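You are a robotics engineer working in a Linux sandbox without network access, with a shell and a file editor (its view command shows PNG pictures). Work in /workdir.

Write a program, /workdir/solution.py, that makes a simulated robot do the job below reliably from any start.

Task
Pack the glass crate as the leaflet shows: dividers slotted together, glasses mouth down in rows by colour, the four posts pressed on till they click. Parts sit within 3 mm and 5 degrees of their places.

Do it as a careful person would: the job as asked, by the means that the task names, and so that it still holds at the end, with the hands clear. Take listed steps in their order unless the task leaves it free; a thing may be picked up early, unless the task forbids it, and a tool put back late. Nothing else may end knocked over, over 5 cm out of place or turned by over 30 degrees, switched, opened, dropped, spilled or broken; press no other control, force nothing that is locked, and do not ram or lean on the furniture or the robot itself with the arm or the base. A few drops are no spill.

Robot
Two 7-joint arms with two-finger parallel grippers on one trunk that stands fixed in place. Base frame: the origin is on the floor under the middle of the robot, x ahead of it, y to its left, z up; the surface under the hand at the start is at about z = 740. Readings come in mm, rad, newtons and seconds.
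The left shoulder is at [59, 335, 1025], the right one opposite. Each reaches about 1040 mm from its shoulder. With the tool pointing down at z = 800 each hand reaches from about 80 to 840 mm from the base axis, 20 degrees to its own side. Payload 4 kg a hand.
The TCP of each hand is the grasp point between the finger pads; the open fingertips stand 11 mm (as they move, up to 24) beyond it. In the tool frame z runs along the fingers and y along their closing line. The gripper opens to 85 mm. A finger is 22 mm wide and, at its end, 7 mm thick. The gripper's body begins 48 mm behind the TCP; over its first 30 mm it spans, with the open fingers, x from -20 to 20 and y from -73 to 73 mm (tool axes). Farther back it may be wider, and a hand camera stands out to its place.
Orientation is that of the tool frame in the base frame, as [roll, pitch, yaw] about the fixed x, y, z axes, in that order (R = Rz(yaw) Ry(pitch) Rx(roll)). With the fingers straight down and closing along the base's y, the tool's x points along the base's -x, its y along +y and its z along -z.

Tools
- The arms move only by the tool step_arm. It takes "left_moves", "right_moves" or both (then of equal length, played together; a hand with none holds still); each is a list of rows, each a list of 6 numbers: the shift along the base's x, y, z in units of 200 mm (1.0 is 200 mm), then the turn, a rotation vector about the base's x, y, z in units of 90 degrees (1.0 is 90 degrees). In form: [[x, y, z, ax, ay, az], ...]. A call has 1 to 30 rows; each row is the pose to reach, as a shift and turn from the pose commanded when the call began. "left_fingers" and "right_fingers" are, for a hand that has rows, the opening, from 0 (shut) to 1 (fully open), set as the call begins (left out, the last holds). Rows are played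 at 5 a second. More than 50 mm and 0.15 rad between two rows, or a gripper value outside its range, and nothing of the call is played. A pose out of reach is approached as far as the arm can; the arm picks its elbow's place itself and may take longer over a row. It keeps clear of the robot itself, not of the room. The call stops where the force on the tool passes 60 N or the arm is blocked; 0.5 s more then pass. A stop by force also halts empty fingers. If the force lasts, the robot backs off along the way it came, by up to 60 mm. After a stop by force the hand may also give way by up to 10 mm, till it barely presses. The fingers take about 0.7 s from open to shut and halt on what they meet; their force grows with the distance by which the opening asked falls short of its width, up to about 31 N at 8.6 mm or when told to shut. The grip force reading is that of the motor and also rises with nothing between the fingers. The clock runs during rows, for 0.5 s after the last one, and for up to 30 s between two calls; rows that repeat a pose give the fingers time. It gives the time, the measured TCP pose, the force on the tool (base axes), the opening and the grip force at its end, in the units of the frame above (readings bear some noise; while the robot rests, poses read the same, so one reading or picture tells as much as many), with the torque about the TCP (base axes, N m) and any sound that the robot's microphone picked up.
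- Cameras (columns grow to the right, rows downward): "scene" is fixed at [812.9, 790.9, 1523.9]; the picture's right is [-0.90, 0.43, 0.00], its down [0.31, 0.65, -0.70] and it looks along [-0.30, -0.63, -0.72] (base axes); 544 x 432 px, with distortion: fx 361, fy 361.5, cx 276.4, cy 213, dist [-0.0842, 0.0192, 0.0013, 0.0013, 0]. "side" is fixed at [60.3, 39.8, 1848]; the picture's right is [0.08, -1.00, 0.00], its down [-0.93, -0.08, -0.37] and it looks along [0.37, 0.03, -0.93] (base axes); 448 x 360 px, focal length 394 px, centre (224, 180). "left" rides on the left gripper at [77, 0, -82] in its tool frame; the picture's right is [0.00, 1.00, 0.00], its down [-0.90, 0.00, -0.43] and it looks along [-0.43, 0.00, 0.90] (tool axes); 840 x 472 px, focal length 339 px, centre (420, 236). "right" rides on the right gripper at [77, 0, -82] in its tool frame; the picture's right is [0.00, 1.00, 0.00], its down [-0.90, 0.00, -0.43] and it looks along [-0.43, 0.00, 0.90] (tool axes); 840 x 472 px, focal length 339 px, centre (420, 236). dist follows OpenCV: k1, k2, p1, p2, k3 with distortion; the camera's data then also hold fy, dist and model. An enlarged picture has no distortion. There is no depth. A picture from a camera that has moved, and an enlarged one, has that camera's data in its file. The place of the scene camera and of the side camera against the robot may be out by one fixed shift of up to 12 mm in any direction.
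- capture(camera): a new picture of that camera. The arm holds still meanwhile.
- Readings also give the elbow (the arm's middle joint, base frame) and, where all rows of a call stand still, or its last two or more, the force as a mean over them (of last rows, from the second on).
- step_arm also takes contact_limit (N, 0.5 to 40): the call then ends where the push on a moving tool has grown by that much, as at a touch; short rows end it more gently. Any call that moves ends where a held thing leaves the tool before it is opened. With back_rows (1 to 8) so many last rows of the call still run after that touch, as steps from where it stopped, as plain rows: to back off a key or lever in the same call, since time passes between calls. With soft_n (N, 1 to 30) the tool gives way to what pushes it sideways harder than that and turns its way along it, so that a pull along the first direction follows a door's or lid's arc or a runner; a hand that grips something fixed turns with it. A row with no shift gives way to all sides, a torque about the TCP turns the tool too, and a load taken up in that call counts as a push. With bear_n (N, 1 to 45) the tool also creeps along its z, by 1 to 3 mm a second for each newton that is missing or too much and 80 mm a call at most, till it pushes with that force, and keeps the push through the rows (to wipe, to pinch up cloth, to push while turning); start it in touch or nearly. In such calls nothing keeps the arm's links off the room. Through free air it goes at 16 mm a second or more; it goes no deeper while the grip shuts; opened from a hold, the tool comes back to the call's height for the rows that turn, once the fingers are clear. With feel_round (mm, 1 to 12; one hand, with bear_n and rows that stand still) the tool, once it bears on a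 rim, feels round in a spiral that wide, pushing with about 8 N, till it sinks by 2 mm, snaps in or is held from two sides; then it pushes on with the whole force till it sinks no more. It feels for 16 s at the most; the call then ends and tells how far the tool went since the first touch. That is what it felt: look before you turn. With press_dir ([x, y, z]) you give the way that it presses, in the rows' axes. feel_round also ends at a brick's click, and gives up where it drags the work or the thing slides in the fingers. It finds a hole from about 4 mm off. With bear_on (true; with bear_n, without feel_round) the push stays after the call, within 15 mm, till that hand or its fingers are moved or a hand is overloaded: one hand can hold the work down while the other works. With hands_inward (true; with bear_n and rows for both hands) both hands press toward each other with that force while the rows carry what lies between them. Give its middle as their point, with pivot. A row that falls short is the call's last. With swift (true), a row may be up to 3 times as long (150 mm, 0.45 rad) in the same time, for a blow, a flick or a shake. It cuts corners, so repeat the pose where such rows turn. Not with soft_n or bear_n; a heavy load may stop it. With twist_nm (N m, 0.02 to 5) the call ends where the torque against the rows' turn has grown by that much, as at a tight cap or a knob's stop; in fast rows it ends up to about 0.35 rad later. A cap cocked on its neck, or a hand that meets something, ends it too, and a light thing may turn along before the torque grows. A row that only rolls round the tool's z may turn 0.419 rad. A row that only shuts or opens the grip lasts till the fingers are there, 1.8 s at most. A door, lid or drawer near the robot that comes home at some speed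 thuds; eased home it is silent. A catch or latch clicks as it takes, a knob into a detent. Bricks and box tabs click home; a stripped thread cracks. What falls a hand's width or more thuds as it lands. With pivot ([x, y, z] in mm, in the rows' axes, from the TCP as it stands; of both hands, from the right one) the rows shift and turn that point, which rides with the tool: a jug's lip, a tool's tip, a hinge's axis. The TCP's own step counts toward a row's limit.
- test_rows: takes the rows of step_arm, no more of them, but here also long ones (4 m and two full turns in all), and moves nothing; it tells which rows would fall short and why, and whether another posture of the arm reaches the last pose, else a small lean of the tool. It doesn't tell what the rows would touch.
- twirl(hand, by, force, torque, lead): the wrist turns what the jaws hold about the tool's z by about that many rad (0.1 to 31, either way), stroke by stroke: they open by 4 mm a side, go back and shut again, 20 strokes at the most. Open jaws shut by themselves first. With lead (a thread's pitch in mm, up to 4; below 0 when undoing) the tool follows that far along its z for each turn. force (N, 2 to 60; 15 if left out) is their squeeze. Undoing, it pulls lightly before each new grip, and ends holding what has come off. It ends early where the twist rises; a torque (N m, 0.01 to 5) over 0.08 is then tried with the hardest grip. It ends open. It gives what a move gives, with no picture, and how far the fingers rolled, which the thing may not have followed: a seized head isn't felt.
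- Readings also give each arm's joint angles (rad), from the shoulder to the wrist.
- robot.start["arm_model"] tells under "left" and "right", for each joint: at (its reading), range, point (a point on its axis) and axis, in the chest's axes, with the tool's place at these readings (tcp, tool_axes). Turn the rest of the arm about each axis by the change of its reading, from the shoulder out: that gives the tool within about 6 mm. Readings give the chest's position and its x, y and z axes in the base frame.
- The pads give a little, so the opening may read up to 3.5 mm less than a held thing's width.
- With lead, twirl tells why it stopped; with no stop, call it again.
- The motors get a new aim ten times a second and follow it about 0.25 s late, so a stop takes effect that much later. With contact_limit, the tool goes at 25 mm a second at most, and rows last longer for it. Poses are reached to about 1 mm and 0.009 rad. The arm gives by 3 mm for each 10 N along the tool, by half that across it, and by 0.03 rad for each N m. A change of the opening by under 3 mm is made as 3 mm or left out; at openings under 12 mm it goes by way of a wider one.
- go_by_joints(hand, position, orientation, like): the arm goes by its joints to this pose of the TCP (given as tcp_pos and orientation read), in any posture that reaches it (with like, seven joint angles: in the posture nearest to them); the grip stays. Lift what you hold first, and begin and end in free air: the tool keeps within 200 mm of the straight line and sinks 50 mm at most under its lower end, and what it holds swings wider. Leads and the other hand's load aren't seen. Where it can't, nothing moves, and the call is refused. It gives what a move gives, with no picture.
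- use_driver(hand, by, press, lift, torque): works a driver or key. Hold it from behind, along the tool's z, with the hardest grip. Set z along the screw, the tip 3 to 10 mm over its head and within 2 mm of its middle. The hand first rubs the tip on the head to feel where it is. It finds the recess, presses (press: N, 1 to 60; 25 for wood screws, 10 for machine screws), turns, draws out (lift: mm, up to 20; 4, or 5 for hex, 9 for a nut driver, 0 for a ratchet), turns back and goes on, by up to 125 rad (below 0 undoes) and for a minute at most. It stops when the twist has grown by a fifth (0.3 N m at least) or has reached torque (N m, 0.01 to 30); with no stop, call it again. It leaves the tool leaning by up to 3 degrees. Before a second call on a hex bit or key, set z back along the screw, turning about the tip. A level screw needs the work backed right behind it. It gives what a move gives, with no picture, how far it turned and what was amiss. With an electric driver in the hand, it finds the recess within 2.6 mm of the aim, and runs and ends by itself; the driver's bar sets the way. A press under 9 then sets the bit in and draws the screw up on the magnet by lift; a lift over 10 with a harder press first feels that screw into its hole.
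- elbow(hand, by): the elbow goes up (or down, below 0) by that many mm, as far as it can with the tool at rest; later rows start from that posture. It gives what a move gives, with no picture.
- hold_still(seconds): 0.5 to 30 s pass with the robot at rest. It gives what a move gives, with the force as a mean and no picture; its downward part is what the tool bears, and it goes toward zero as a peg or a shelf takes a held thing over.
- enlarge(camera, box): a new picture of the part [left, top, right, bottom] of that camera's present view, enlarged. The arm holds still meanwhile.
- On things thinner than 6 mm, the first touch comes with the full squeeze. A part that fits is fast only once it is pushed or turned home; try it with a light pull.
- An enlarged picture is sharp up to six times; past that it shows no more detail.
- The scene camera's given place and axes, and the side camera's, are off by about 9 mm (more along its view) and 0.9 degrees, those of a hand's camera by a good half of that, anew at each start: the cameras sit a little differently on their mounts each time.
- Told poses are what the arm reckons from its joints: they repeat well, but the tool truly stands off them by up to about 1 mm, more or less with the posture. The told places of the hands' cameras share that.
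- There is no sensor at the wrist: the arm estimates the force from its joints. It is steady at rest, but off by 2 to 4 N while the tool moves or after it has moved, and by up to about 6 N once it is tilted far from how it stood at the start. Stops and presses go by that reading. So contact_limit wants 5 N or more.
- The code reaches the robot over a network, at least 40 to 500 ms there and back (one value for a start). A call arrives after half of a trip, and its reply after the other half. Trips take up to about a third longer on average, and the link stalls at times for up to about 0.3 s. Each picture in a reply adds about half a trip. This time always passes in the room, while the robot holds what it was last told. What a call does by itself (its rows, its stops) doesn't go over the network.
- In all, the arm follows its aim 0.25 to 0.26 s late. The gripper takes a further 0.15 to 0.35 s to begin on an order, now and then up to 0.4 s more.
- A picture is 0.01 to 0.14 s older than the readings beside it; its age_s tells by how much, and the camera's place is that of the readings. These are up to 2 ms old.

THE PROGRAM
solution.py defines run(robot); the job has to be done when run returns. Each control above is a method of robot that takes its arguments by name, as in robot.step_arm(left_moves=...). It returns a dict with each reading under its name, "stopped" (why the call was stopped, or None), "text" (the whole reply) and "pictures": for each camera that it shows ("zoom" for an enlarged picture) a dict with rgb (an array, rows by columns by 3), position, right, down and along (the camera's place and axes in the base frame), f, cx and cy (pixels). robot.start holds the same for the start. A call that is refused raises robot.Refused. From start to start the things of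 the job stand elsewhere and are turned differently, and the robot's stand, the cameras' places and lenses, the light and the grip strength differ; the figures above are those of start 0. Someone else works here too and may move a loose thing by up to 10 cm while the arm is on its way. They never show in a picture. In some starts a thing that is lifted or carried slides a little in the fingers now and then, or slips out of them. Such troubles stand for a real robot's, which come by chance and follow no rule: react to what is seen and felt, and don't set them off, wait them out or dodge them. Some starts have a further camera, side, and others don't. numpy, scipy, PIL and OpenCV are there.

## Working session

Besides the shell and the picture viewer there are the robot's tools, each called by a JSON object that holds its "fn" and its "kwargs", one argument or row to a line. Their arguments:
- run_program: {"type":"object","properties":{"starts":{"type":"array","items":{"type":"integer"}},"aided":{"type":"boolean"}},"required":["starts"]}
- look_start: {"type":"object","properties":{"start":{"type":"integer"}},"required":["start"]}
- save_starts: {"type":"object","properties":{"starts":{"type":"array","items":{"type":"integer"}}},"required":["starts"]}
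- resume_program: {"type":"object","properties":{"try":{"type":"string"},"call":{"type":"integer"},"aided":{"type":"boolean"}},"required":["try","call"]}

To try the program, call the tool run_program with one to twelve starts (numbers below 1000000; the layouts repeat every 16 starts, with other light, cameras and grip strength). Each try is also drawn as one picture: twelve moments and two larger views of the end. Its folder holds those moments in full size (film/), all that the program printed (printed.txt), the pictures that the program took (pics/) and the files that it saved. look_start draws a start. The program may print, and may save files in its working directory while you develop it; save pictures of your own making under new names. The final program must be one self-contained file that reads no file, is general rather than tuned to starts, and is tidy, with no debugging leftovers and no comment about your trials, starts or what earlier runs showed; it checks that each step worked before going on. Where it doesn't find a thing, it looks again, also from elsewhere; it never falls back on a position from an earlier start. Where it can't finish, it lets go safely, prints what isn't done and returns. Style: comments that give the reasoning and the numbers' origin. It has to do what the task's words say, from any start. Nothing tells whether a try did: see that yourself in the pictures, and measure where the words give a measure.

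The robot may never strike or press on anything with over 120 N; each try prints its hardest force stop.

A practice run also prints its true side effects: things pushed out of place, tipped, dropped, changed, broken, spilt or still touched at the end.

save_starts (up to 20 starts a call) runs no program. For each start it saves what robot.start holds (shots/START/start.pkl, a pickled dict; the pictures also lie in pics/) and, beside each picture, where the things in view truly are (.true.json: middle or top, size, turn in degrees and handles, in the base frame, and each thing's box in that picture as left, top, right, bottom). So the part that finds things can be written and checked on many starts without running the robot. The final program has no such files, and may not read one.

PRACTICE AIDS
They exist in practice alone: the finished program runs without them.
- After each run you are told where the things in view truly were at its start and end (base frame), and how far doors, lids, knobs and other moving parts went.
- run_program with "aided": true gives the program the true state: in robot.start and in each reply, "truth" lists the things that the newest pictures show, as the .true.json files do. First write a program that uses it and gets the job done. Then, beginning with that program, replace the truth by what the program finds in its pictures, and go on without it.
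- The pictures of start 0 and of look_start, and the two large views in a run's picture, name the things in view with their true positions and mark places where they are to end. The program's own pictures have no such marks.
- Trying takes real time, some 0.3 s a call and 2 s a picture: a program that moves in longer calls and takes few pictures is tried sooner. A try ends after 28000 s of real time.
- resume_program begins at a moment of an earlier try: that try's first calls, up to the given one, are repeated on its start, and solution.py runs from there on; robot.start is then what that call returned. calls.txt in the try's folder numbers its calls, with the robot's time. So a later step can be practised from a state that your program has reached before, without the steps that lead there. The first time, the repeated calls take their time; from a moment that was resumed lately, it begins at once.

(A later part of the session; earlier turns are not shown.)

```bash
cd /workdir && cat dev/p8_*.py
```

```text
# ---------------------------------------------------------------------------
# What is known of the table, and looking for what isn't
# ---------------------------------------------------------------------------
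def leaflet():
    """Each part at its place in the crate's frame, in the leaflet's order: the white dividers
    (slots up) square to the labelled wall, the black ones across them, green glasses in the
    row farthest from the label, then orange, then blue, and a post on each corner."""
    guides, cells = (-GUIDE_AT, GUIDE_AT), (-CELL_PITCH, 0.0, CELL_PITCH)
    return ([Part("divider", "white", (x, 0, FLOOR), turn_z(90)) for x in guides]
            + [Part("divider", "black", (0, y, FLOOR), np.eye(3)) for y in guides]
            + [Part("glass", colour, (x, y, FLOOR), np.eye(3))
               for colour, y in zip(("green", "orange", "blue"), cells[::-1]) for x in cells]
            + [Part("post", "red", corner, np.eye(3)) for corner in box_corners(*[(-BOSS_AT, BOSS_AT)] * 2, [BOSS_TOP])])


# Each hand's half of the table as (middle, half width), and the camera's (place, yaw, tilt)
# for pictures that show all of it from at least two sides.
AREA = {"left": ((450.0, 350.0), 330.0), "right": ((570.0, -230.0), 380.0)}
SURVEYS = {
    "left": [((500, 130, 1080), 110, -5), ((580, 340, 1080), 180, 5), ((500, 560, 1080), 250, -5)],
    "right": [((520, -20, 1100), 255, -5), ((740, -250, 1120), 180, -20), ((560, -280, 1100), 180, 0),
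              ((520, -420, 1100), 105, -5)]}
WALL_FROM_CRATE = 660.0     # the room's wall stands at the table's right end, this far off or more
SURE_SHARE = 0.55           # a glass that stands on its base passes for an upturned one with up to this
CRATE_SHARE = 0.62          # true fits have 0.7 and more, one that is off by the rim's groove under 0.6


def same_part(a, b):
    """Whether two finds would fill the same space."""
    if a.kind != b.kind:
        return False
    if a.kind == "divider":
        gap = np.abs((b.middle - a.middle) @ a.axes)
        return bool(np.all(gap < (DIVIDER_LENGTH / 2, 14, 20)) and abs(a.axes[:, 0] @ b.axes[:, 0]) > 0.97)
    return np.linalg.norm(a.middle - b.middle) < {"glass": 40, "post": 17}[a.kind]


def still_there(views, parts):
    """Those of these parts that the pictures show where they were."""
    fits = [part.fitted(near, (2, 2, 1, 1, 1, 2)) for part in parts for near in [showing(views, part.middle)] if len(near) > 1]
    return [fit for fit in fits if fit.share > 0.6]


class Scene:
    """The hands, the crate, and each part as it was last seen."""

    def __init__(self, robot):
        self.hands = self.left, self.right = Hand(robot, "left"), Hand(robot, "right")
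        self.crate = self.tray = None
        self.places = leaflet()
        self.packed = []        # of the places
        self.loose = []         # parts still to pack
        self.stands = []        # where glasses stood before they were taken
        self.holders = []       # dividers as they stood in their holders
        self.searched = set()   # the kinds whose loose parts are known, as nothing has gone wrong since
        self.trouble = None     # where something has just gone wrong
        self.mishaps = []       # pairs of a kind and such a place, the latest first
        self.veer = 0           # how the next pictures round a place are turned, to differ from the last

    def other(self, hand):
        return self.left if hand is self.right else self.right

    def hand_for(self, kind):
        return self.right if kind == "glass" else self.left

    def hand_near(self, place):
        return self.left if place[1] > self.crate[1] else self.right

    def make_way(self, hand):
        """Gets the other arm out of this one's way, and this one into a good posture."""
        self.other(hand).park()
        if hand.wound_up:
            print('unwinding', hand.side, hand.joints)  #D
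            hand.unwind()

    def in_place(self, place, crate=None):
        crate = self.crate if crate is None else crate
        return place.out_of(in_crate(crate, (0, 0, 0)), turn_z(crate[2]))

    def over_crate(self, part):
        """Whether any of it lies in the crate or over its walls."""
        points = (part.skin() - in_crate(self.crate, (0, 0, 0))) @ turn_z(self.crate[2])
        return np.abs(points[:, :2]).max(axis=1).min() < WALL_OUTER - 3

    def known_parts(self):
        return [self.in_place(place) for place in self.packed] + self.loose

    def obstacles(self, near, but=None):
        """Points of everything known that a hand at this place could touch."""
        walls = [placed(line((-106, y, z), (106, y, z), 36), turn_z(a), 0.0)[:, 0] for a in (0, 90, 180, 270)
                 for y, z in ((WALL_INNER, WALL_TOP), (WALL_OUTER, WALL_TOP), (WALL_OUTER, 20))]
        pegs = box_corners((-BOSS_AT, BOSS_AT), (-BOSS_AT, BOSS_AT), [PEG_TOP])
        # Two clips, 12 mm high, keep a divider upright.
        clips = [d.at(box_corners((-76, -66, 66, 76), (-5, 5), (4, 12))) for d in self.holders]
        points = np.concatenate([in_crate(self.crate, np.concatenate(walls + [pegs])), self.tray.skin()] + clips
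                                + [part.skin() for part in self.known_parts() if part is not but])
        return points[np.linalg.norm(points - near, axis=1) < 420]

    # ----- the crate -----
    def prepare(self):
        """Sets both hand cameras right, and finds the crate and its label."""
        views = []
        for hand in self.hands:
            view = hand.look()
            hand.unwind()
            hand.mount, share = mount_by_fingers([view, hand.look()])
            print(hand.side, 'mount', hand.mount, round(share, 2), hand.joints)  #D
            view.remount(hand.mount)
            views.append(view.veil_fingers())
        self.crate = self.find_crate(self.right, (500.0, 20.0), 260.0, views)
        self.right.wall = self.crate[1] - WALL_FROM_CRATE
        redness = {}
        for hand, sides in ((self.right, ((90, 200), (180, 70), (225, 70))), (self.left, ((270, 200), (0, 200), (135, 70)))):
            self.make_way(hand)
            views = [hand.look_at(self.crate, 230, self.crate[2] + side, back) for side, back in sides]
            hand.mount, self.crate, share = mount_by_crate(views, hand.mount, self.crate)
            print(hand.side, 'mount', hand.mount, self.crate, round(share, 2))  #D
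            if share < 0.6:
                raise Setback("the crate's edges don't fit its pictures")
            for view in views:
                view.remount(hand.mount)
                self.read_label(view, redness)
        # A label measures 35 and more, a bare wall 1.
        for turn in sorted((0, 90, 180, 270), key=lambda turn: turn in redness):
            if max(redness.values(), default=0) < 12:
                hand = self.left if turn == 180 else self.right
                self.make_way(hand)
                self.read_label(hand.look_at(self.crate, 190, self.crate[2] + turn + 90, 190), redness)
        print('labels', redness)  #D
        if max(redness.values(), default=0) < 12:
            raise Setback("the crate's label wasn't found")
        self.crate[2] += max(redness, key=redness.get)

    def read_label(self, view, redness):
        for turn in (0, 90, 180, 270):
            seen = label_redness(view, self.crate + [0, 0, turn, 0])
            if seen is not None:
                redness[turn] = max(seen, redness.get(turn, 0))

    def views_round(self, hand, place, height=270.0):
        """Pictures of a place from three sides, each taken when it is asked for."""
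        self.make_way(hand)
        obstacles = self.tray.skin() if self.tray else np.zeros((0, 3))
        for side in self.veer + np.array([0, -70, 70]):
            yield hand.look_at(place, height, hand.middle_yaw(np.r_[place[:2], TABLE]) + side, 110, obstacles)

    def find_crate(self, hand, centre, span, views=()):
        """Searches these pictures, and then new ones."""
        for view in itertools.chain(views, self.views_round(hand, centre, 330.0)):
            crate, share = fit_crate(view, search_crate(view, centre, span, TABLE))
            print('find_crate', crate, round(share, 2))  #D
            if share > CRATE_SHARE + 0.03:
                return crate
        raise Setback("the crate wasn't found")

    def crate_in(self, hand, view):
        """The crate as this picture shows it, with the picture's own errors."""
        crate, share = fit_crate(view, self.crate)
        print('   crate', crate - self.crate, round(share, 2))  #D
        if share < CRATE_SHARE:
            self.crate_lost(hand)
        self.crate = np.r_[crate[:3], self.crate[3]]
        return crate

    def crate_lost(self, hand):
        """Finds the crate anew and ends the step. Taking it to have turned by less than 45
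        degrees keeps its label's side."""
        crate = self.find_crate(hand, self.crate[:2], 140.0)
        self.crate = np.r_[crate[:2], self.crate[2] + wrapped(crate[2] - self.crate[2], 90), self.crate[3]]
        raise Setback("the crate wasn't seen where it had been")

    # ----- the parts -----
    def survey(self, hand, kind):
        """Pictures of this hand's half of the table. They also tell where the parts are that a
        search for another kind has to keep clear of."""
        self.make_way(hand)
        views = [hand.look_from(np.array(eye, float), tool_axes(yaw, tilt)) for eye, yaw, tilt in SURVEYS[hand.side]]
        for view in views:
            view.veil(in_crate(self.crate, box_corners((-116, 116), (-116, 116), (0, 50))))
            for place in self.packed:
                view.veil(self.in_place(place).skin())
        if hand is self.left:
            self.tray = Tray(views, *AREA["left"])
        resident = "post" if hand is self.left else "glass"
        if resident != kind and resident not in self.searched:
            self.loose = [part for part in self.loose if part.kind != resident] + self.resting(resident, views, *AREA[hand.side])
        return views

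    def outlook_on(self, spot):
        return list(self.views_round(self.hand_near(spot), spot)), spot[:2], 170.0

    def outlooks(self, kind):
        """Ever more sets of pictures to search, each with the middle and half width of what it shows."""
        hand = self.hand_for(kind)
        yield self.survey(hand, kind), *AREA[hand.side]
        yield list(self.views_round(hand, self.crate)), self.crate[:2], 220.0
        yield self.survey(self.other(hand), kind), *AREA[self.other(hand).side]
        self.veer = wrapped(self.veer + 27, 70)
        for spot in [spot for lost, spot in self.mishaps if lost == kind][:3]:
            yield self.outlook_on(spot)

    def resting(self, kind, views, centre, span):
        """Parts that rest as they are laid out, best first."""
        if kind == "glass":
            found = find_glasses(views, centre, span)
        elif kind == "post":
            found = find_posts(views, centre, span, self.tray.floor_at)
        else:
            found = find_dividers(views, self.tray.origin, 190, bearing(self.tray.axes[:, 1]) + np.arange(-4.0, 4.1), self.tray.floor_at)
            self.holders = max(self.holders, found, key=len)
        return sorted(found, key=lambda part: -part.share)

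    def fallen(self, kind, colours, views, centre, span):
        """Parts of these colours, however they lie, best first."""
        if kind == "divider":
            return [part for part in find_fallen_dividers(views, centre, span, self.crate) if part.colour in colours]
        found = []
        for colour in colours:
            # Neighbours of one colour would run together into one lump.
            unveiled = [view.clear.copy() for view in views]
            for view, part in itertools.product(views, self.known_parts()):
                if part.colour == colour:
                    view.veil(part.skin())
            found += find_fallen_round(views, centre, span, kind, colour)
            for view, clear in zip(views, unveiled):
                view.clear = clear
        return sorted(found, key=lambda part: -part.share)

    def missing(self, kind):
        """The colours of which fewer parts are known than the leaflet shows."""
        known = self.known_parts() + [hand.held for hand in self.hands if hand.held]
        return sorted({place.colour for place in self.places if place.kind == kind and
                       sum(p.name == place.name for p in known) < sum(p.name == place.name for p in self.places)})

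    def is_new(self, part):
        return (part.colour in self.missing(part.kind) and not any(same_part(known, part) for known in self.known_parts())
                and not in_crate_wall(self.crate, part))

    def note(self, parts):
        """Takes in those of these finds that are new. One that fell into a place of its own is packed."""
        for part in filter(self.is_new, parts):
            print('   found', part.name, part.middle.round(), 'lean %.0f' % part.lean, 'x' if part.kind == 'divider' else 'z', part.axes[:, 0 if part.kind == 'divider' else 2], round(part.share, 2))  #D
            filled = [place for place in self.places if part.kind != "post" and sits_in(part, self.in_place(place))]
            self.packed += filled
            self.loose += [] if filled else [part]

    def look_into(self, spot, sought):
        """Takes in what close pictures show round a spot where a part like this one may be."""
        outlook = self.outlook_on(spot)
        self.note([part for part in self.resting(sought.kind, *outlook) if part.share > SURE_SHARE])
        if sought.colour in self.missing(sought.kind):
            self.note(self.fallen(sought.kind, [sought.colour], *outlook))

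    def verify(self, finds, doubted):
        """Looks into those of these finds that are new, and adds them to the list `doubted`."""
        for part in filter(self.is_new, finds):
            if not any(part.name == other.name and apart(part.middle, other.middle) < 40 for other in doubted):
                print('   doubting', part.name, part.middle.round(), 'lean %.0f' % part.lean, round(part.share, 2))  #D
                doubted.append(part)
                with contextlib.suppress(OutOfReach):
                    self.look_into(part.middle, part)

    def search(self, place):
        """Finds the loose parts of this place's kind, first where the last trouble was, and looks
        farther afield as long as one is missing. From afar a fold of cloth can pass for a fallen
        glass, so finds that close pictures don't bear out only make up what is left at the end."""
        kind, spot, doubted = place.kind, self.trouble, []
        former = [part for part in self.loose if part.kind == kind]
        self.loose, self.trouble = [part for part in self.loose if part.kind != kind], None
        if spot is not None:
            self.mishaps.insert(0, (kind, spot))
            self.look_into(spot, place)
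        for outlook in self.outlooks(kind):
            found = self.resting(kind, *outlook)
            self.note([part for part in found if part.share > SURE_SHARE])
            print('outlook', kind, np.round(outlook[1]), len(found), 'missing', self.missing(kind))  #D
            self.verify(found, doubted)
            if self.missing(kind):
                self.verify(self.fallen(kind, self.missing(kind), *outlook), doubted)
                self.note(still_there(outlook[0], former))
            if not self.missing(kind):
                break
        self.note(sorted(doubted, key=lambda part: -part.share))
        self.searched.add(kind)
```

```bash
cd /workdir && cat dev/p9_*.py
```

```text
# ---------------------------------------------------------------------------
# The job
# ---------------------------------------------------------------------------
# Over its place a part is first held high enough to clear all that is in the crate, then just
# over what it has to enter.
LOOK_HEIGHT = {"divider": 74.0, "glass": 72.0, "post": 32.0}
ENTRY_HEIGHT = {"divider": 45.0, "glass": 45.0, "post": 16.0}
# How much lower than reckoned the floor is felt for; a divider's height in the hand shows poorly.
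OVERTRAVEL = {"divider": 20.0, "glass": 3.0}
OPEN_TO_LEAVE = {"divider": 12.0, "glass": 7.0, "post": 8.0}        # more than the part's width
LEAST_SHARE = {"divider": 0.5, "glass": 0.33, "post": 0.5}          # of its edges, for a part to count as seen
DETOUR = {PACK: 0.0, SHIFT: 2.4, PASS: 3.0}
# A post that was taken lying has to be packed with the tool leaning by 46 degrees. Where that
# would cost more than this, it is stood up and taken again from above.
STANDING_UP = 1.5
MEETING_HEIGHT = 960.0      # a level hand's camera hangs 103 mm lower, and clears the packed crate
TRIES = 6


class NoRoom(Setback):
    """There is nowhere to put down what a hand holds."""


class Job(Scene):
    def __init__(self, robot):
        super().__init__(robot)
        self.failed = []        # poses (TCP, axes) that didn't work
        self.unheard = []       # the places of posts that are on their pegs, but haven't clicked

    @property
    def clicks(self):
        return self.left.clicks + self.right.clicks

    # ----- choosing how -----
    def pose_cost(self, hand, tcp, axes, openings, obstacles):
        """0 for a pose that is easy and has room all round; from about 3 on it is likely to fail."""
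        strain = max(hand.strain(tcp, axes), hand.strain(np.r_[tcp[:2], TRAVEL_HEIGHT], axes))
        if strain > 2:
            return 99.0
        over_floor = hand_skin(tcp, axes, max(openings))[2:, ..., 2].min() - TRAY       # all but the fingers
        room = min(over_floor, *(hand_clearance(tcp, axes, opening, obstacles) for opening in openings))
        failures = sum(1 + 2 * (np.trace(axes.T @ other_axes) > 2.8)                    # within 25 degrees
                       for other, other_axes in self.failed if np.linalg.norm(tcp - other) < 30)
        return 6 * strain ** 2 + max(0.0, 8 - room) ** 2 / 25 + 6 * max(0.0, 0.5 - room) + failures

    def grasp_cost(self, hand, grasp, obstacles):
        return (self.pose_cost(hand, grasp.tcp, grasp.axes, (grasp.width, grasp.width + grasp.play), obstacles)
                + grasp.lean / 60 + 2 / grasp.play + DETOUR[grasp.use] + grasp.width / 60 * (grasp.use == SHIFT))

    def packing_options(self, hand, grasp, held, place):
        """Pairs of cost and yaw for putting a part that is held like this into its place."""
        target = self.in_place(place)
        obstacles = self.obstacles(target.origin, but=grasp.part)
        deepest = target.origin - 3 * UP * (place.kind == "post")          # the pads give under the press
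        yaws = bearing(target.axes[:, 0]) + np.arange(0, 360, 180 if place.kind == "divider" else 15)
        return [(self.pose_cost(hand, *pose_for(held, deepest, yaw), [grasp.width + OPEN_TO_LEAVE[place.kind]], obstacles), yaw)
                for yaw in yaws]

    def grasp_options(self, hand, parts, place=None, use=None):
        """Pairs of cost and (hand, grasp) for taking one of these parts, and for packing it there."""
        options, packing = [], {}
        for part in parts:
            obstacles = self.obstacles(part.middle, but=part)
            # What lies in the crate is in the way of all else; a doubtful find may be false.
            urgency = 8.0 * self.over_crate(part) - 4 * max(0.0, SURE_SHARE - part.share)
            grasps = grasps_of(part, use)
            holds = [tuple(np.round(grasp.held.origin)) if place and grasp.use == PACK else None for grasp in grasps]
            for hold, grasp in zip(holds, grasps):
                if hold and hold not in packing:
                    packing[hold] = min(self.packing_options(hand, grasp, grasp.held, place))[0]
                    if grasp.lying_post:
                        packing[hold] = min(packing[hold], STANDING_UP)
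            later = min((packing[hold] for hold in holds if hold), default=0.0)         # for one that is taken twice
            options += [(self.grasp_cost(hand, grasp, obstacles) + packing.get(hold, later) - urgency, (hand, grasp))
                        for hold, grasp in zip(holds, grasps)]
        return options

    def choose(self, place):
        """The hand and the grasp by which a part gets to this place most easily."""
        parts = [part for part in self.loose if part.name == place.name]
        hand = self.hand_for(place.kind)
        options = self.grasp_options(hand, parts, place)
        if any(self.hand_near(part.middle) is not hand for part in parts):
            options += [(cost + 1, choice) for cost, choice in self.grasp_options(self.other(hand), parts, place)]
        if not options:
            raise Setback(f"no {place.name} was found that can be taken")
        hand, grasp = cheapest(options)
        print('chose', grasp.part.name, grasp.part.middle.round(), hand.side, grasp.use, 'yaw %.0f lean %.0f w %.0f+%.0f cost %.2f' % (stand_of(grasp.axes)[0], grasp.lean, grasp.width, grasp.play, min(o[0] for o in options)), np.round(grasp.point), 't', hand.reply['time_s'])  #D
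        return hand, grasp

    # ----- taking and putting down -----
    def take(self, hand, grasp):
        """Looks at the part again from just above, since it may have been moved, and takes it."""
        part, closing = grasp.part, grasp.axes[:, 1]
        up = unit(UP - closing[2] * closing)            # along the pads
        # Where a search has found it again after a failure, a poorer picture has to do.
        again = any(np.linalg.norm(tcp - grasp.tcp) < 70 for tcp, _ in self.failed)
        self.make_way(hand)
        self.failed.append((grasp.tcp, grasp.axes))     # until it has worked
        self.trouble = part.middle
        hand.travel(grasp.tcp + 50 * up, grasp.axes, grasp.width + grasp.play)
        for _ in range(3):
            # A picture that was aimed well off may show a divider's far end only, which
            # leaves its length and its height mixed up.
            expected = grasp.part.moved(np.r_[grasp.part.origin[:2], part.origin[2]])
            seen = seen_closely(hand.look(), expected)
            print('   refind', seen.origin - part.origin, round(seen.share, 2))  #D
            if seen.share < LEAST_SHARE[part.kind] * (0.7 if again else 1.0):
                raise Setback(f"the {part.name} isn't where it was")
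            grasp = grasp.on(seen)
            hand.pose_at(grasp.tcp + 50 * up, grasp.axes)
            if np.linalg.norm(seen.middle - expected.middle) < 7:
                break
        met = hand.feel(grasp.tcp + 10 * up * grasp.to_floor - hand.tcp, step=5.0)
        if grasp.to_floor and not met and hand.feel(grasp.tcp - hand.tcp, 6.0, 1.5):
            # The tips are aimed 3 mm under the part; they reach farther as they close.
            met = (hand.tcp - grasp.tcp) @ up > 5.5
            print('   floor', hand.tcp - grasp.tcp, hand.force)  #D
            hand.shift(1.2 * up, 2.0)
        if met:
            raise Setback(f"the fingers met something on their way to the {part.name}")
        hand.close_on(grasp)
        self.failed.pop()
        self.trouble = None
        self.loose.remove(part)
        self.stands += [seen.origin] if seen.kind == "glass" and seen.lean < 1 else []
        hand.shift(20 * up, 10.0)
        hand.rise()

    def rests_for(self, grasp):
        """Poses in which a part that is held by this grasp could be put down: behind the crate, in a
        holder or before the crate, where a glass stood, or on the tray that the dividers have left."""
        part, yaw = grasp.part, wrapped(self.crate[2], 90)
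        if grasp.use == PACK or grasp.use == SHIFT and part.kind == "divider":
            part = part.moved(part.origin, np.eye(3))
        spots = [(np.r_[self.crate[:2], TABLE] + far * heading(yaw), yaw + 90) for far in (160, -145)]
        if part.kind == "divider":
            spots += [(holder.origin, bearing(holder.axes[:, 0])) for holder in self.holders if part.lean < 1]
        else:
            on_tray = [self.tray.origin + x * self.tray.axes[:, 0] for x in (-60, -20, 20, 60) if part.kind == "post"]
            spots = spots[:1] + [(spot, 0) for spot in self.stands + on_tray]
        part = part.within(np.r_[part.middle[:2], part.skin()[:, 2].min()], turn_z(bearing(part.axes[:, 0])))
        return [part.out_of(spot, turn_z(yaw + turn)) for spot, yaw in spots
                for turn in range(0, 360, 180 if part.kind == "divider" else 30)]

    def set_aside(self, hand):
        """Puts the held part down on a free spot, so that it is easy to take from there, and returns it."""
        options = []
        for rest in self.rests_for(hand.grasp):
            grasp, obstacles = hand.grasp.on(rest), self.obstacles(rest.middle)
            room = np.linalg.norm(obstacles - rest.middle, axis=1).min(initial=45.0)
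            cost = self.pose_cost(hand, grasp.tcp, grasp.axes, [grasp.width + 10], obstacles) + (45 - room) / 4
            if cost < 12 and grasp.lean < 60 and not self.over_crate(rest):
                options.append((cost + min([9.0] + [self.grasp_cost(hand, g, obstacles) for g in grasps_of(rest, PACK)[:3]]), grasp))
        if not options:
            raise NoRoom(f"the {hand.side} hand reaches no free spot for the {hand.held.name}")
        grasp = cheapest(options)
        self.make_way(hand)
        hand.travel(grasp.tcp + 50 * UP, grasp.axes)
        hand.pose_at(grasp.tcp + 50 * UP, grasp.axes)
        hand.feel(-38 * UP, step=5.0)
        # A part that hangs askew touches early, and turns in the fingers as they go on.
        for _ in range(4):
            height = hand.tcp[2]
            hand.feel((grasp.tcp[2] - 2 - height) * UP, 6.0, 1.5)
            if hand.tcp[2] > height - 3 or hand.tcp[2] < grasp.tcp[2] + 2:
                break
        print('   laid', grasp.part.middle, hand.tcp - grasp.tcp, hand.force)  #D
        part = hand.let_go(10)
        part.share, self.trouble = 1.0, part.middle
        self.loose.append(part)
        return part

    def look_in_hand(self, hand):
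        """A picture that tells how the part lies in the fingers, and in which it is then veiled.
        A part slides the way that is down, now or when it was lifted."""
        view = hand.look()
        downs = [-hand.axes[2], -hand.grasp.axes[2]]
        held = seen_in_hand(view, hand.held, downs[:1 + (angle_between(*downs) > 20)])
        print('   held', held.middle - hand.held.middle, 'tilt %.1f' % (upright_tilt(held) - upright_tilt(hand.held)), round(held.share, 2), 'w', hand.opening)  #D
        if held.share > (0.4 if np.linalg.norm(held.middle - hand.held.middle) < 4 else 0.6):
            hand.held = held
        if held.kind == "glass" and hand.grasp.use == PACK:
            colour = glass_colour([view], hand.carried)
            if colour not in (None, held.colour):
                hand.held.colour = hand.grasp.part.colour = colour
                raise Setback(f"the glass in the hand is {colour}")
        view.veil(hand.carried.skin())
        return view

    # ----- from hand to hand, for a part that doesn't stand as it is to be packed -----
    def meeting(self, giver, taker):
        """The giver's pose (TCP, axes) and the taker's grasp that suit both arms best. Each arm
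        stays on its own side, and they meet beside the crate where they can."""
        held, across = giver.held, unit(SHOULDER[taker.side] - SHOULDER[giver.side])
        skin = hand_skin(np.zeros(3), np.eye(3), giver.grasp.width + giver.grasp.play, 4).reshape(-1, 3)
        widest = max(grasp.play for grasp in grasps_of(held, PACK, 180))
        takes = [((30 - hand_clearance(g.tcp, g.axes, g.width + g.play, skin, 30.0)) ** 2 / 150, g)
                 for g in grasps_of(held, PACK, 180) if g.play == widest]
        gives = []
        for aside in (-220, 0, 220):
            spot = np.array([430.0, self.crate[1] + aside, MEETING_HEIGHT])
            obstacles = self.obstacles(spot)
            obstacles = obstacles[obstacles[:, 2] > MEETING_HEIGHT - 130]
            for lean, swing, yaw in itertools.product((10, 30, 45, 60, 75, 88), (0, -30, 30, -60, 60), range(0, 360, 30)):
                axes = turned_by(lean * heading(bearing(across) + swing - 90)) @ tool_axes(yaw)
                tcp = spot - axes @ held.middle
                cost = max(self.pose_cost(giver, place, axes, [giver.grasp.width], obstacles)
                           for place in (tcp, tcp - 80 * across - 60 * axes[:, 2]))
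                gives.append((cost + 0.8 * (aside == 0) + lean / 200 + axes[0, 2] ** 2, tcp, axes, obstacles))
        best = (12.0, None)
        for (cost, tcp, axes, obstacles), (crowding, grasp) in itertools.product(sorted(gives, key=lambda give: give[0]), takes):
            along = axes @ grasp.axes[:, 2]
            if cost + crowding < best[0] and along[2] < 0.04 and along @ across < 0.1:
                grasp = grasp.on(held.out_of(tcp, axes))
                total = cost + crowding + grasp.lean / 200 + along[0] ** 2 + max(
                    self.pose_cost(taker, grasp.tcp - back * along, grasp.axes, [grasp.width], obstacles) for back in (0, 130))
                best = min(best, (total, (tcp, axes, grasp)), key=lambda option: option[0])
        if best[1] is None:
            raise Setback(f"the hands can't pass the {held.name} as it is held")
        print('   meeting %.2f' % best[0], best[1][0], best[1][1][:, 2], best[1][2].tcp, best[1][2].axes[:, 2])  #D
        return best[1]

    def hand_over(self, giver):
        """Passes the held part to the other hand, which it returns."""
        taker = self.other(giver)
        self.look_in_hand(giver)
        tcp, axes, grasp = self.meeting(giver, taker)
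        along, own_side = grasp.axes[:, 2], 80 * unit(SHOULDER[giver.side] * [0, 1, 0])
        self.make_way(giver)
        self.failed += [(tcp, axes), (grasp.tcp, grasp.axes)]
        giver.rise(MEETING_HEIGHT - 20)
        giver.park()
        taker.rise(grasp.tcp[2] - 130 * along[2])
        taker.go(grasp.tcp - 130 * along, grasp.axes, grasp.width + grasp.play)
        try:
            giver.go(tcp + own_side, axes)
            giver.pose_at(tcp, axes)
            self.look_in_hand(giver)
            grasp = grasp.on(giver.carried)
            taker.go(grasp.tcp - 50 * along, grasp.axes, rest=2)
            seen = seen_in_air(taker.look(), giver.carried, giver.axes)
            print('   in air', (seen.middle - giver.carried.middle) @ grasp.axes, angle_between(seen.axes[:, 2], giver.carried.axes[:, 2]), round(seen.share, 2))  #D
            grasp = grasp.on(seen) if seen.share > 0.4 else grasp
            taker.pose_at(grasp.tcp - 50 * grasp.axes[:, 2], grasp.axes)
            if taker.feel(grasp.tcp - taker.tcp, step=4.0):
                raise Setback(f"the {taker.side} hand met something on its way to the {grasp.part.name}")
            taker.close_on(grasp)
            giver.let_go(giver.grasp.play, -60 * giver.axes[:, 2])
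            del self.failed[-2:]
        finally:
            taker.shift(-120 * taker.axes[:, 2], 20.0)
            giver.shift(own_side, 20.0)
        giver.park()
        return taker

    # ----- packing -----
    def fetch(self, place):
        """Takes a part for this place and returns the hand. Where a fallen one lies hemmed in, what
        leaves the fingers no room is moved away first."""
        for _ in range(3):
            hand, grasp = self.choose(place)
            room, nearest = min([(15.0, None)] + [(hand_clearance(grasp.tcp, grasp.axes, grasp.width + grasp.play, part.skin()), part)
                                                  for part in self.loose if part.name != place.name], key=lambda pair: pair[0])
            options = self.grasp_options(hand, [nearest]) if room < 0.5 else []
            if all(cost > 12 for cost, _ in options):
                break
            print('   clearing', nearest.name, nearest.middle, room)  #D
            self.take(*cheapest(options))
            self.set_aside(hand)
        self.take(hand, grasp)
        return hand

    def take_anew(self, hand, place):
        options = self.grasp_options(hand, [self.set_aside(hand)], place, PACK)
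        if not options:
            raise Setback(f"the {place.name} didn't come to rest so that it can be packed")
        self.take(*cheapest(options))

    def regrasp(self, hand, place):
        """Returns the hand that holds this one's part, once it is held the way it can be packed."""
        if hand.grasp.use == PASS:
            return self.hand_over(hand)
        if hand.grasp.use == SHIFT:
            self.take_anew(hand, place)
        if hand.grasp.lying_post and min(self.packing_options(hand, hand.grasp, hand.held, place))[0] > STANDING_UP:
            self.take_anew(hand, place)
        return hand

    def aim(self, hand, place, yaw):
        """Carries the held part over its place. From a picture of both it works out the hand's
        pose with the part in its place."""
        kind = place.kind
        tcp, axes = pose_for(hand.held, self.in_place(place).origin, yaw)
        # A divider is drawn back so that the far wall shows, a post so that its peg does.
        aside = {"divider": -35.0, "glass": 0.0, "post": 14.0 if upright_tilt(hand.held) > -25 else -22.0}[kind]
        hand.travel(tcp + LOOK_HEIGHT[kind] * UP + aside * heading(yaw), axes)
        view = self.look_in_hand(hand)
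        if kind == "post":
            peg, share = fit_peg(view, self.crate, place.origin)
            print('   peg', peg - self.in_place(place).origin, round(share, 2))  #D
            if share < 0.6:
                self.crate_lost(hand)
            target = place.moved(peg)
        else:
            target = self.in_place(place, self.crate_in(hand, view))
        if kind == "divider":
            yaw += wrapped(bearing(target.axes[:, 0]) - bearing(axes @ hand.held.axes[:, 0]), 180)
        return pose_for(hand.held, np.r_[target.origin[:2], self.in_place(place).origin[2]], yaw)

    def press_on(self, hand, seat, pushes):
        """Presses a post down with these forces in turn, till it clicks; `seat` is the TCP's height
        then. Off by a millimetre, a post stops on the peg's top, 10 mm over its seat, or on the
        taper below that. Force would wedge it there, so it is first moved round under a light push."""
        clicks = hand.clicks
        hand.feel((seat - hand.tcp[2] - 8) * UP, step=1.5)
        print('   touched', hand.tcp[2] - seat, hand.force)  #D
        for push in pushes:
            if hand.clicks == clicks and hand.tcp[2] - seat > 2.5:
                hand.feel_round(4 if hand.tcp[2] - seat > 8.5 else 2, 20)
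                print('   felt round', hand.tcp[2] - seat, hand.force)  #D
            if hand.clicks == clicks:
                hand.press(push)
                print('   pressed', hand.tcp[2] - seat, hand.force)  #D

    def press_from_above(self, place):
        """Presses a post that is on its peg with the shut fingertips, harder than a grip can:
        push fits go home with 30 N at most. Far out the tool has to lean, and presses with the
        tips' lower edge. Returns the hand."""
        top, options = self.in_place(place).at(POST_HEIGHT * UP), []
        for hand, (tilt, edge) in itertools.product(self.hands, ((0, 0), (-15, -9), (-30, -9))):
            axes = tool_axes(hand.middle_yaw(top), tilt)
            seat = top - axes @ (edge, 0, fingertip(0))
            options.append((self.pose_cost(hand, seat, axes, [0], np.zeros((0, 3))) - tilt / 20, (hand, seat, axes)))
        hand, seat, axes = cheapest(options)
        self.make_way(hand)
        hand.travel(seat + 20 * UP, axes, 0.0)
        hand.pose_at(seat + 20 * UP, axes)
        self.press_on(hand, seat[2], (25, 35))
        print('   pressed top', hand.side, np.linalg.norm(hand.lean).round(), hand.tcp - seat, hand.force)  #D
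        hand.shift(30 * UP, 10.0)
        return hand

    def lower_in(self, hand, place, yaw):
        """One attempt to bring the held part into its place, where it is then let go. Caught on a
        wall or a divider it stops 18 mm or more too high; a little less is a slide in the fingers."""
        kind, clicks = place.kind, hand.clicks
        tcp, axes = self.aim(hand, place, yaw)
        hand.pose_at(tcp + LOOK_HEIGHT[kind] * UP, axes)
        if hand.feel((ENTRY_HEIGHT[kind] - LOOK_HEIGHT[kind]) * UP, step=5.0):
            return False
        hand.pose_at(tcp + ENTRY_HEIGHT[kind] * UP, axes)
        print('   aimed', hand.tcp - tcp)  #D
        if kind == "post":
            self.press_on(hand, tcp[2], (20, 27))       # about 15 N do; from 28 N on it slides in the fingers
        else:
            hand.feel((tcp[2] - hand.tcp[2] - OVERTRAVEL[kind]) * UP)
        print('   lowered', hand.tcp - tcp, hand.force)  #D
        # A post that has come down its peg sticks there; pulling it off would lift the crate.
        if hand.clicks == clicks and hand.tcp[2] - tcp[2] > (4 if kind == "post" else 12):
            return False
        self.trouble = hand.tcp         # until the part has been seen in its place
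        hand.let_go(OPEN_TO_LEAVE[kind])
        return True

    def insert(self, hand, place):
        for _ in range(3):
            self.make_way(hand)
            options = self.packing_options(hand, hand.grasp, hand.held, place)
            yaw = cheapest(options)
            print('   place yaw %.0f cost %.2f' % (yaw, min(options)[0]))  #D
            try:
                if self.lower_in(hand, place, yaw):
                    return
                print(f"The {place.name} didn't go in.")
                if place.kind == "divider":         # caught at one end it has turned in the fingers
                    break
            except OutOfReach as setback:
                print(f"Setback: {setback}.")
                self.failed.append(pose_for(hand.held or hand.grasp.held, self.in_place(place).origin, yaw))
                if not hand.held:
                    raise
            hand.shift(45 * UP, 10.0)
        raise Setback(f"the {place.name} wouldn't go in")

    def check(self, hand, place):
        """Looks whether the part sits in its place. A divider's height shows only from the side."""
        hand.rise()
        if place.kind == "divider":
            middle = in_crate(self.crate, -2.5 * place.origin * [1, 1, 0])
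            hand.go(np.r_[middle[:2], TRAVEL_HEIGHT + 20], tool_axes(hand.yaw), rest=2)
        view = hand.look()
        target = self.in_place(place, None if place.kind == "post" else self.crate_in(hand, view))
        seen = seen_in_place([view], target)
        print('   check', (seen.middle - target.middle) @ target.axes, '%.1f deg' % angle_between(seen.axes[:, 2], UP), round(seen.share, 2))  #D
        if seen.share < 0.35 or not sits_in(seen, target):
            raise Setback(f"the {place.name} isn't seen in its place")

    def pack(self, place):
        for hand in self.hands:
            if hand.held and hand.held.name != place.name:
                self.set_aside(hand)
        hand = next((hand for hand in self.hands if hand.held), None)
        if not hand and (place.kind not in self.searched or all(part.name != place.name for part in self.loose)):
            self.search(place)
        if place in self.packed:
            return
        target, clicks = self.in_place(place), self.clicks
        on_peg = [part for part in self.loose if part.kind == "post" == place.kind and apart(part.middle, target.middle) < 6]
        if on_peg and not hand:
            self.loose.remove(on_peg[0])
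        else:
            hand = self.regrasp(hand or self.fetch(place), place)
            self.insert(hand, place)
        if place.kind != "post":
            self.check(hand, place)
        elif self.clicks == clicks:
            hand = self.press_from_above(place)
            if self.clicks == clicks:
                self.check(hand, place)
                self.unheard.append(place)
        self.trouble = None
        self.packed.append(place)

    def inspect(self, tolerance):
        """Looks the packed glasses over from two sides, as they have play in their cells and later
        work may have shifted them. One that is off by more than `tolerance` is to be packed anew."""
        hand, sights = self.right, {place: [] for place in self.packed if place.kind == "glass"}
        self.make_way(hand)
        for side in (-60, 60):
            view = hand.look_at(self.crate, 250, hand.middle_yaw(in_crate(self.crate, UP)) + side, 70)
            crate = self.crate_in(hand, view)
            for place, seen in sights.items():
                seen.append(seen_in_place([view], self.in_place(place, crate)))
                seen[-1].origin -= self.in_place(place, crate).origin
        for place, seen in sights.items():
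            off = np.average([s.origin for s in seen], axis=0, weights=[s.share ** 2 + 1e-3 for s in seen])
            print('inspect', place.name, off @ turn_z(self.crate[2]), [(s.origin[:2].round(1).tolist(), round(s.share, 2)) for s in seen])  #D
            if np.hypot(*off[:2]) > tolerance:
                self.packed.remove(place)
                self.loose.append(self.in_place(place).moved(self.in_place(place).origin + off))
                self.loose[-1].share = 1.0

    def recover(self):
        """After a setback both hands go up, and what they hold is put down to be taken anew."""
        for hand in self.hands:
            hand.back_off()
        for hand in self.hands:
            if hand.held:
                with contextlib.suppress(NoRoom):       # it is then tried again as it is held
                    self.set_aside(hand)

    def persist(self, step, *arguments):
        for tries in range(TRIES):
            try:
                if tries:
                    self.recover()
                return step(*arguments)
            except Setback as setback:
                print(f"Setback: {setback}.")
                self.searched.clear()
                if isinstance(setback, Dropped):
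                    self.trouble = setback.place
        raise Setback(f"a step failed {TRIES} times over")

    def do(self):
        """Packs up to the last glass and then up to the last post, each time till all sits well.
        Of the 3 mm allowed, the pictures' own error takes some."""
        self.persist(self.prepare)
        for kinds, tolerances in ((("divider", "glass"), (2.2, 2.6, None)), (("glass", "post"), (2.6, 2.8, None))):
            for tolerance in tolerances:
                waiting = [place for place in self.places if place.kind in kinds and place not in self.packed]
                for place in waiting:
                    if place not in self.packed:
                        self.persist(self.pack, place)
                if waiting and tolerance:
                    self.persist(self.inspect, tolerance)
        # A post that was wedged on its peg has had time to settle.
        for place in 2 * self.unheard:
            clicks = self.clicks
            if place in self.unheard:
                self.persist(self.press_from_above, place)
            if self.clicks > clicks:
                self.unheard.remove(place)

    def leave(self):
        """Takes the hands clear. What one still holds is set aside, or else lowered till it rests."""
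        for hand in self.hands:
            with contextlib.suppress(Setback):
                hand.back_off()
                if hand.held:
                    self.set_aside(hand)
            with contextlib.suppress(Setback):
                if hand.held:
                    hand.feel((TABLE - hand.tcp[2]) * UP, 6.0)
                    hand.let_go(10)
                hand.park()


def run(robot):
    job = Job(robot)
    try:
        job.do()
    except Setback as setback:
        print(f"Giving up: {setback}.")
    job.leave()
    undone = ([f"{place.name} not packed" for place in job.places if place not in job.packed]
              + [f"{place.name} not heard to click" for place in job.unheard])
    print("Not done: " + ", ".join(undone) + "." if undone else "The crate is packed.")
```

```bash
cd /workdir && cat dev/p7_*.py dev/p1_*.py
```

```text
# ---------------------------------------------------------------------------
# Grasps, and seeing parts from close by
# ---------------------------------------------------------------------------
PACK, PASS, SHIFT = "pack it", "pass it to the other hand", "lay it elsewhere"
GLASS_WIDTH = 46.5          # where the fingertips meet it, 42 mm from its mouth
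ON_ITS_SIDE = turn_y(-90.0)         # from the base's axes to those of a part that lies along x
OVERTURNED = np.diag([1.0, -1.0, -1.0])


class Grasp:
    """Where on a part the middle of the fingertips goes and how the tool stands (both in the
    part's frame), how wide the part is there, how much wider the fingers come in, and what the
    grasp is good for. With `to_floor` the fingertips may meet what the part lies on."""

    def __init__(self, part, point, stand, width, play, use=PACK, to_floor=False):
        self.part, self.point, self.stand = part, point, stand
        self.width, self.play, self.use, self.to_floor = width, play, use, to_floor
        self.axes = part.axes @ stand
        self.tcp = part.at(point) - fingertip(width) * self.axes[:, 2]
        self.held = part.within(self.tcp, self.axes)
        self.lean = angle_between(self.axes[:, 2], -UP)
        self.lying_post = part.kind == "post" and part.lean >= 30

    def on(self, part):
        """The same grasp on the part in another place."""
        return Grasp(part, self.point, self.stand, self.width, self.play, self.use, self.to_floor)


def divider_grasps(part):
    # By its faces, 14 mm off its middle, so that the camera is right over one end.
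    grasps = [Grasp(part, (x, 0, DIVIDER_HEIGHT - 15), tool_axes(yaw), DIVIDER_THICKNESS, 20)
              for x, yaw in ((-14, 0), (14, 180))]
    # Held well to one end it can be got out of a tight spot, and the middle is left to the other hand.
    for x, yaw in itertools.product((-72, -58, -44, 44, 58, 72), (0, 180)):
        grasps += [Grasp(part, (x, 0, 15), OVERTURNED @ tool_axes(yaw), DIVIDER_THICKNESS, 20, PASS),
                   Grasp(part, (x, 0, DIVIDER_HEIGHT - 15), tool_axes(yaw), DIVIDER_THICKNESS, 20, SHIFT)]
        # One that lies flat is pinched by its long edges, with the fingertips level.
        along = part.axes[:, 0] * np.cos(np.radians(yaw))
        stand = part.axes.T @ tool_axes(bearing(along), 90 - angle_between(along, UP))
        across, through = np.abs(stand[2, 1]), np.abs(stand[1, 1])
        if across > 0.75:
            point = np.array([x, 0, DIVIDER_HEIGHT / 2]) + (5 + through * DIVIDER_HEIGHT / 2) * stand[:, 2]
            grasps += [Grasp(part, point, stand, DIVIDER_HEIGHT * across + DIVIDER_THICKNESS * through, play, PASS, True)
                       for play in (12, 7)]
    return grasps


def glass_grasps(part):
    yaws = range(0, 360, 15)
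    # The fingertips stay 6 mm over the dividers.
    grasps = [Grasp(part, 42 * UP, tool_axes(yaw, tilt), GLASS_WIDTH, play)
              for yaw in yaws for tilt in (0, -10, -20, -30) for play in (18, 10)]
    # One that stands on its base or lies is held near its mouth, which leaves the base free.
    grasps += [Grasp(part, 24 * UP, OVERTURNED @ tool_axes(yaw, tilt), 2 * GLASS_MOUTH - 1, 14, PASS)
               for yaw in yaws for tilt in (0, -20, -35)]
    return grasps + [Grasp(part, (10, 0, along), ON_ITS_SIDE @ tool_axes(yaw, tilt), 2 * GLASS_MOUTH - 2, play, PASS)
                     for yaw in (0, 180) for tilt in (0, -20, 20, -40, 35) for along in (14, 22) for play in (16, 9)]


def post_grasps(part):
    width = 2 * POST_RADIUS
    if part.lean < 30:
        return [Grasp(part, 14 * UP, tool_axes(yaw, tilt), width, 10) for yaw in range(0, 360, 15) for tilt in (0, -15, -30, -45)]
    # A lying post, whose x points down, stands up when the tool swings by 90 degrees. At a tilt
    # over 44 the camera would meet the table.
    grasps = [Grasp(part, (1, 0, along), ON_ITS_SIDE @ tool_axes(180, tilt), width, 10)
              for along in (13, 17, 20) for tilt in (44, 40, 35)]
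    # Where there is no room for that it is first laid elsewhere: by its sides, or by its ends
    # where something lies close beside it.
    grasps += [Grasp(part, (depth, 0, along), ON_ITS_SIDE @ tool_axes(yaw, tilt), width, 10, SHIFT)
               for yaw in (0, 180) for along in (8, 16, 24)
               for tilt, depth in ((0, 4), (0, 2.5), (-20, 2), (-40, 1), (-55, 0), (20, 2), (35, 1))]
    return grasps + [Grasp(part, (depth, aside, POST_HEIGHT / 2), ON_ITS_SIDE @ tool_axes(yaw, tilt), POST_HEIGHT, 10, SHIFT)
                     for yaw in (90, 270) for aside in (0, -6, 6)
                     for tilt, depth in ((0, 6), (0, 3.5), (-20, 4), (-35, 2), (20, 4), (30, 3))]


def grasps_of(part, use=None, steepest=58.0):
    """All grasps, or those of one use, whose tool leans by no more than `steepest`."""
    grasps = {"divider": divider_grasps, "glass": glass_grasps, "post": post_grasps}[part.kind](part)
    return [grasp for grasp in grasps if grasp.lean <= steepest and use in (None, grasp.use)]


def upright_tilt(held):
    """The tool's tilt at which a held part's z points up."""
    z = held.axes[:, 2]
    return float(np.degrees(np.arctan2(-z[0], -z[2])))


def pose_for(held, origin, yaw):
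    """The hand's (TCP, axes) that holds a part upright with its origin there."""
    axes = tool_axes(yaw, upright_tilt(held))
    return origin - axes @ held.origin, axes


def by_its_ends(view, divider, shifts):
    """The divider moved by the shift that suits its ends best; they are too few of its edges for
    a fit to mind them. At an end there is an edge across that doesn't run on, as one behind it
    would, and the long edges stop."""
    edges = divider_shape((view.eye - divider.origin) @ divider.axes)
    across = np.abs(edges[:, 1, 0]) < 0.5
    onward = edges[:, 1] * (0, DIVIDER_THICKNESS + 1, DIVIDER_HEIGHT)
    scores = -0.008 * np.linalg.norm(shifts, axis=1)
    for way in (-1, 1):
        last = way * edges[:, 0, 0] > DIVIDER_LENGTH / 2 - 20
        for chosen, moved, weight in ((across, 0, 1.5), (across, onward, -0.6), (across, -onward, -0.6),
                                      (~across, 0, 1.0), (~across, (22 * way, 0, 0), -1.0)):
            samples = placed(edges, np.eye(3), moved)[chosen & last]
            scores += weight * view.score_shifts(placed(samples, divider.axes, divider.origin), "lab", shifts)
    return divider.moved(divider.origin + shifts[scores.argmax()])


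def seen_closely(view, part):
    """A part that rests within some mm of where it is thought to be, as this picture shows it."""
    if part.kind == "divider":
        frame = turn_z(bearing(part.axes[:, 0]))
        part = part.sought(view, grid((0, 1), (10, 0.5), (0, 1)), grid((0, 1), (0, 1), (4, 0.4)), frame)
        part = part.fitted([view], (0.1, 1, 0.1, 0.01, 0.01, 1), frame, reaches=(3, 2))
        lower = part.origin - view.eye
        lower = frame[:, 1] * (lower @ frame[:, 1]) / -lower[2] - UP           # keeps the long edges where they show
        part = by_its_ends(view, part, grid((35, 0.5), (9, 1.5)) @ np.array([part.axes[:, 0], lower]))
        return part.fitted([view], (1, 1, 0.5, 0.01, 0.01, 1), frame, reaches=(3, 2, 2))
    lying = part.lean > 30 and part.lean < 150
    turns, turning = grid((0, 1), (0, 1), (16 * lying, 4)), 4 if lying else 0.01
    if part.kind == "post":
        part = part.sought(view, grid((7, 1.0), (7, 1.0), (0, 1)), turns, channel="hue")
        return part.fitted([view], (2, 2, 0.5, 0.01, 0.01, turning))
    # From afar, a glass on a tray may have been taken for one on the table, or the other way round.
    standing = part.lean < 1 and part.origin[2] < TRAY + 4
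    starts = [part] + [part.moved(np.r_[part.origin[:2], foot]) for foot in (TABLE, TRAY) if standing]
    return max((start.sought(view, grid((9, 1.0), (9, 1.0), (0, 1)), turns)
                .fitted([view], (2, 2, 0.3, 0.01, 0.01, turning), reaches=(3, 2, 2)) for start in starts),
               key=lambda fit: fit.share)


def seen_in_hand(view, held, slides):
    """The held part as the picture shows it. The pads fix its y, and its turn about x and z.
    It may have slid along any of these directions (tool frame), so each is tried in steps;
    nothing but a clearly better fit is taken for a slide."""
    shape = post_top_shape if held.kind == "post" else None
    if held.kind == "divider":
        divider = held.out_of(view.tcp, view.axes)
        held = by_its_ends(view, divider, grid((30, 0.5)) * divider.axes[:, 0]).within(view.tcp, view.axes)

    def fit(shift, turn=0.0):
        start = held.nudged(np.r_[shift, 0, turn, 0], np.eye(3)).out_of(view.tcp, view.axes)
        seen = start.fitted([view], (1.5, 0.5, 1.5, 0.3, 1.5, 0.3), view.axes, shape, reaches=(5, 3, 2, 2))
        return seen.share - min(0.012 * np.linalg.norm(shift), 0.12) - 0.01 * abs(turn), seen

    fits = [fit(np.zeros(3))] + [fit(far * way * [1, 0, 1]) for way in slides for far in np.arange(2.5, 21, 2.5)]
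    if max(worth for worth, _ in fits) < 0.5:
        fits += [fit(shift, turn) for shift in grid((6, 3), (0, 1), (6, 3)) for turn in (-12, -6, 0, 6, 12)]
    seen = max(fits, key=lambda f: f[0])[1]
    held = seen.within(view.tcp, view.axes)
    held.share = seen.share
    return held


def seen_in_air(view, part, holder):
    """A part in the other hand, whose tool has the axes `holder`, as this picture shows it.
    Pinched by its edges, a divider may have rolled between the pads."""
    turns = grid((21, 7) if part.kind == "divider" else (0, 1), (6, 1.5), (0, 1))
    shifts = grid((9, 1.5), (9, 1.5), (6, 3)) @ (holder.T @ view.axes).T
    shifts = shifts[np.abs(shifts[:, 1]) < 4.6]             # the pads hold it in their middle
    return part.sought(view, shifts, turns, holder).fitted([view], (2, 2, 2, 4, 2, 1), holder, reaches=(3, 2, 2))


def seen_in_place(views, part):
    """A packed part, as these pictures show it."""
    if part.kind == "divider":          # the guides fix all but its height and pitch
        starts = [part.nudged(np.array([0, 0, up, 0, 0, 0.0]), part.axes) for up in (0, 4, 8)]
        spread = (1, 0.3, 3, 0.3, 2, 0.2)
    else:
        starts = [part.moved(part.origin + shift) for shift in grid((2.5, 2.5), (2.5, 2.5), (0, 1))]
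        spread = (2, 2, 0.5, 0.5, 0.5, 0.01)
    return max((start.fitted(views, spread, part.axes, reaches=(4, 3, 2)) for start in starts), key=lambda fit: fit.share)


def sits_in(part, place):
    """Whether a part is in this place. A glass has 5 mm of play toward the corners of its cell."""
    aligned = part.kind != "divider" or abs(part.axes[:, 0] @ place.axes[:, 0]) > 0.997
    return (part.name == place.name and aligned and apart(part.middle, place.middle) < 6
            and abs(part.middle[2] - place.middle[2]) < 3 and angle_between(part.axes[:, 2], place.axes[:, 2]) < 4)


"""Packs the glass crate: dividers, glasses by colour, stacking posts.

Lengths are in mm, angles in degrees, forces in N, and places in the base frame
unless a comment says otherwise.
"""
import contextlib
import itertools

import cv2
import numpy as np
from scipy.ndimage import uniform_filter
from scipy.spatial.transform import Rotation

# ---------------------------------------------------------------------------
# The robot (from its data sheet, and from pictures of one hand by the other)
# ---------------------------------------------------------------------------
TABLE = 740.0
FULLY_OPEN = 85.0
SHOULDER = {"left": np.array([59.0, 335.0, 1025.0]), "right": np.array([59.0, -335.0, 1025.0])}
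WRIST_BACK = 310.0          # wrist joint to TCP, by the arm's model
CAMERA_PLACE = np.array([77.0, 0.0, -81.0])                       # tool frame
CAMERA_AXES = np.array([[0.0, 1.0, 0.0], [-0.9024, 0.0, -0.431], [-0.431, 0.0, 0.9024]])
UP = np.array([0.0, 0.0, 1.0])


class Setback(Exception):
    """A step didn't work; it may be tried again."""


def turn_z(angle):
    c, s = np.cos(np.radians(angle)), np.sin(np.radians(angle))
    return np.array([[c, -s, 0.0], [s, c, 0.0], [0.0, 0.0, 1.0]])


def turn_y(angle):
    c, s = np.cos(np.radians(angle)), np.sin(np.radians(angle))
    return np.array([[c, 0.0, s], [0.0, 1.0, 0.0], [-s, 0.0, c]])


def turned_by(vector):
    return Rotation.from_rotvec(vector, degrees=True).as_matrix()


def heading(angle):
    """The level unit vector at this angle from the base's x."""
    return turn_z(angle)[:, 0]


def bearing(vector):
    return np.degrees(np.arctan2(vector[1], vector[0]))


def wrapped(angle, period=360.0):
    return (angle + period / 2) % period - period / 2


def unit(vectors):
    return vectors / np.maximum(np.linalg.norm(vectors, axis=-1, keepdims=True), 1e-9)


def angle_between(a, b):
    return float(np.degrees(np.arccos(np.clip(unit(a) @ unit(b), -1, 1))))


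def cheapest(options):
    """The choice with the lowest cost, of pairs (cost, choice)."""
    return min(options, key=lambda option: option[0])[1]


def apart(a, b):
    """The level distance between two places."""
    return float(np.hypot(a[0] - b[0], a[1] - b[1]))


def tool_axes(yaw, tilt=0.0):
    """The tool pointing down, its camera looking toward `yaw`. A tilt above 0 swings the
    fingers toward that side about their closing line, which puts the camera low."""
    return turn_z(yaw) @ turn_y(-tilt) @ np.diag([-1.0, 1.0, -1.0])


def fingertip(opening):
    """How far the tips stand beyond the TCP: 11 mm open and 24 mm shut, on a 57 mm link."""
    return 24.2 - 57.0 + np.sqrt(57.0 ** 2 - (opening / 2 - 5.5) ** 2)
```

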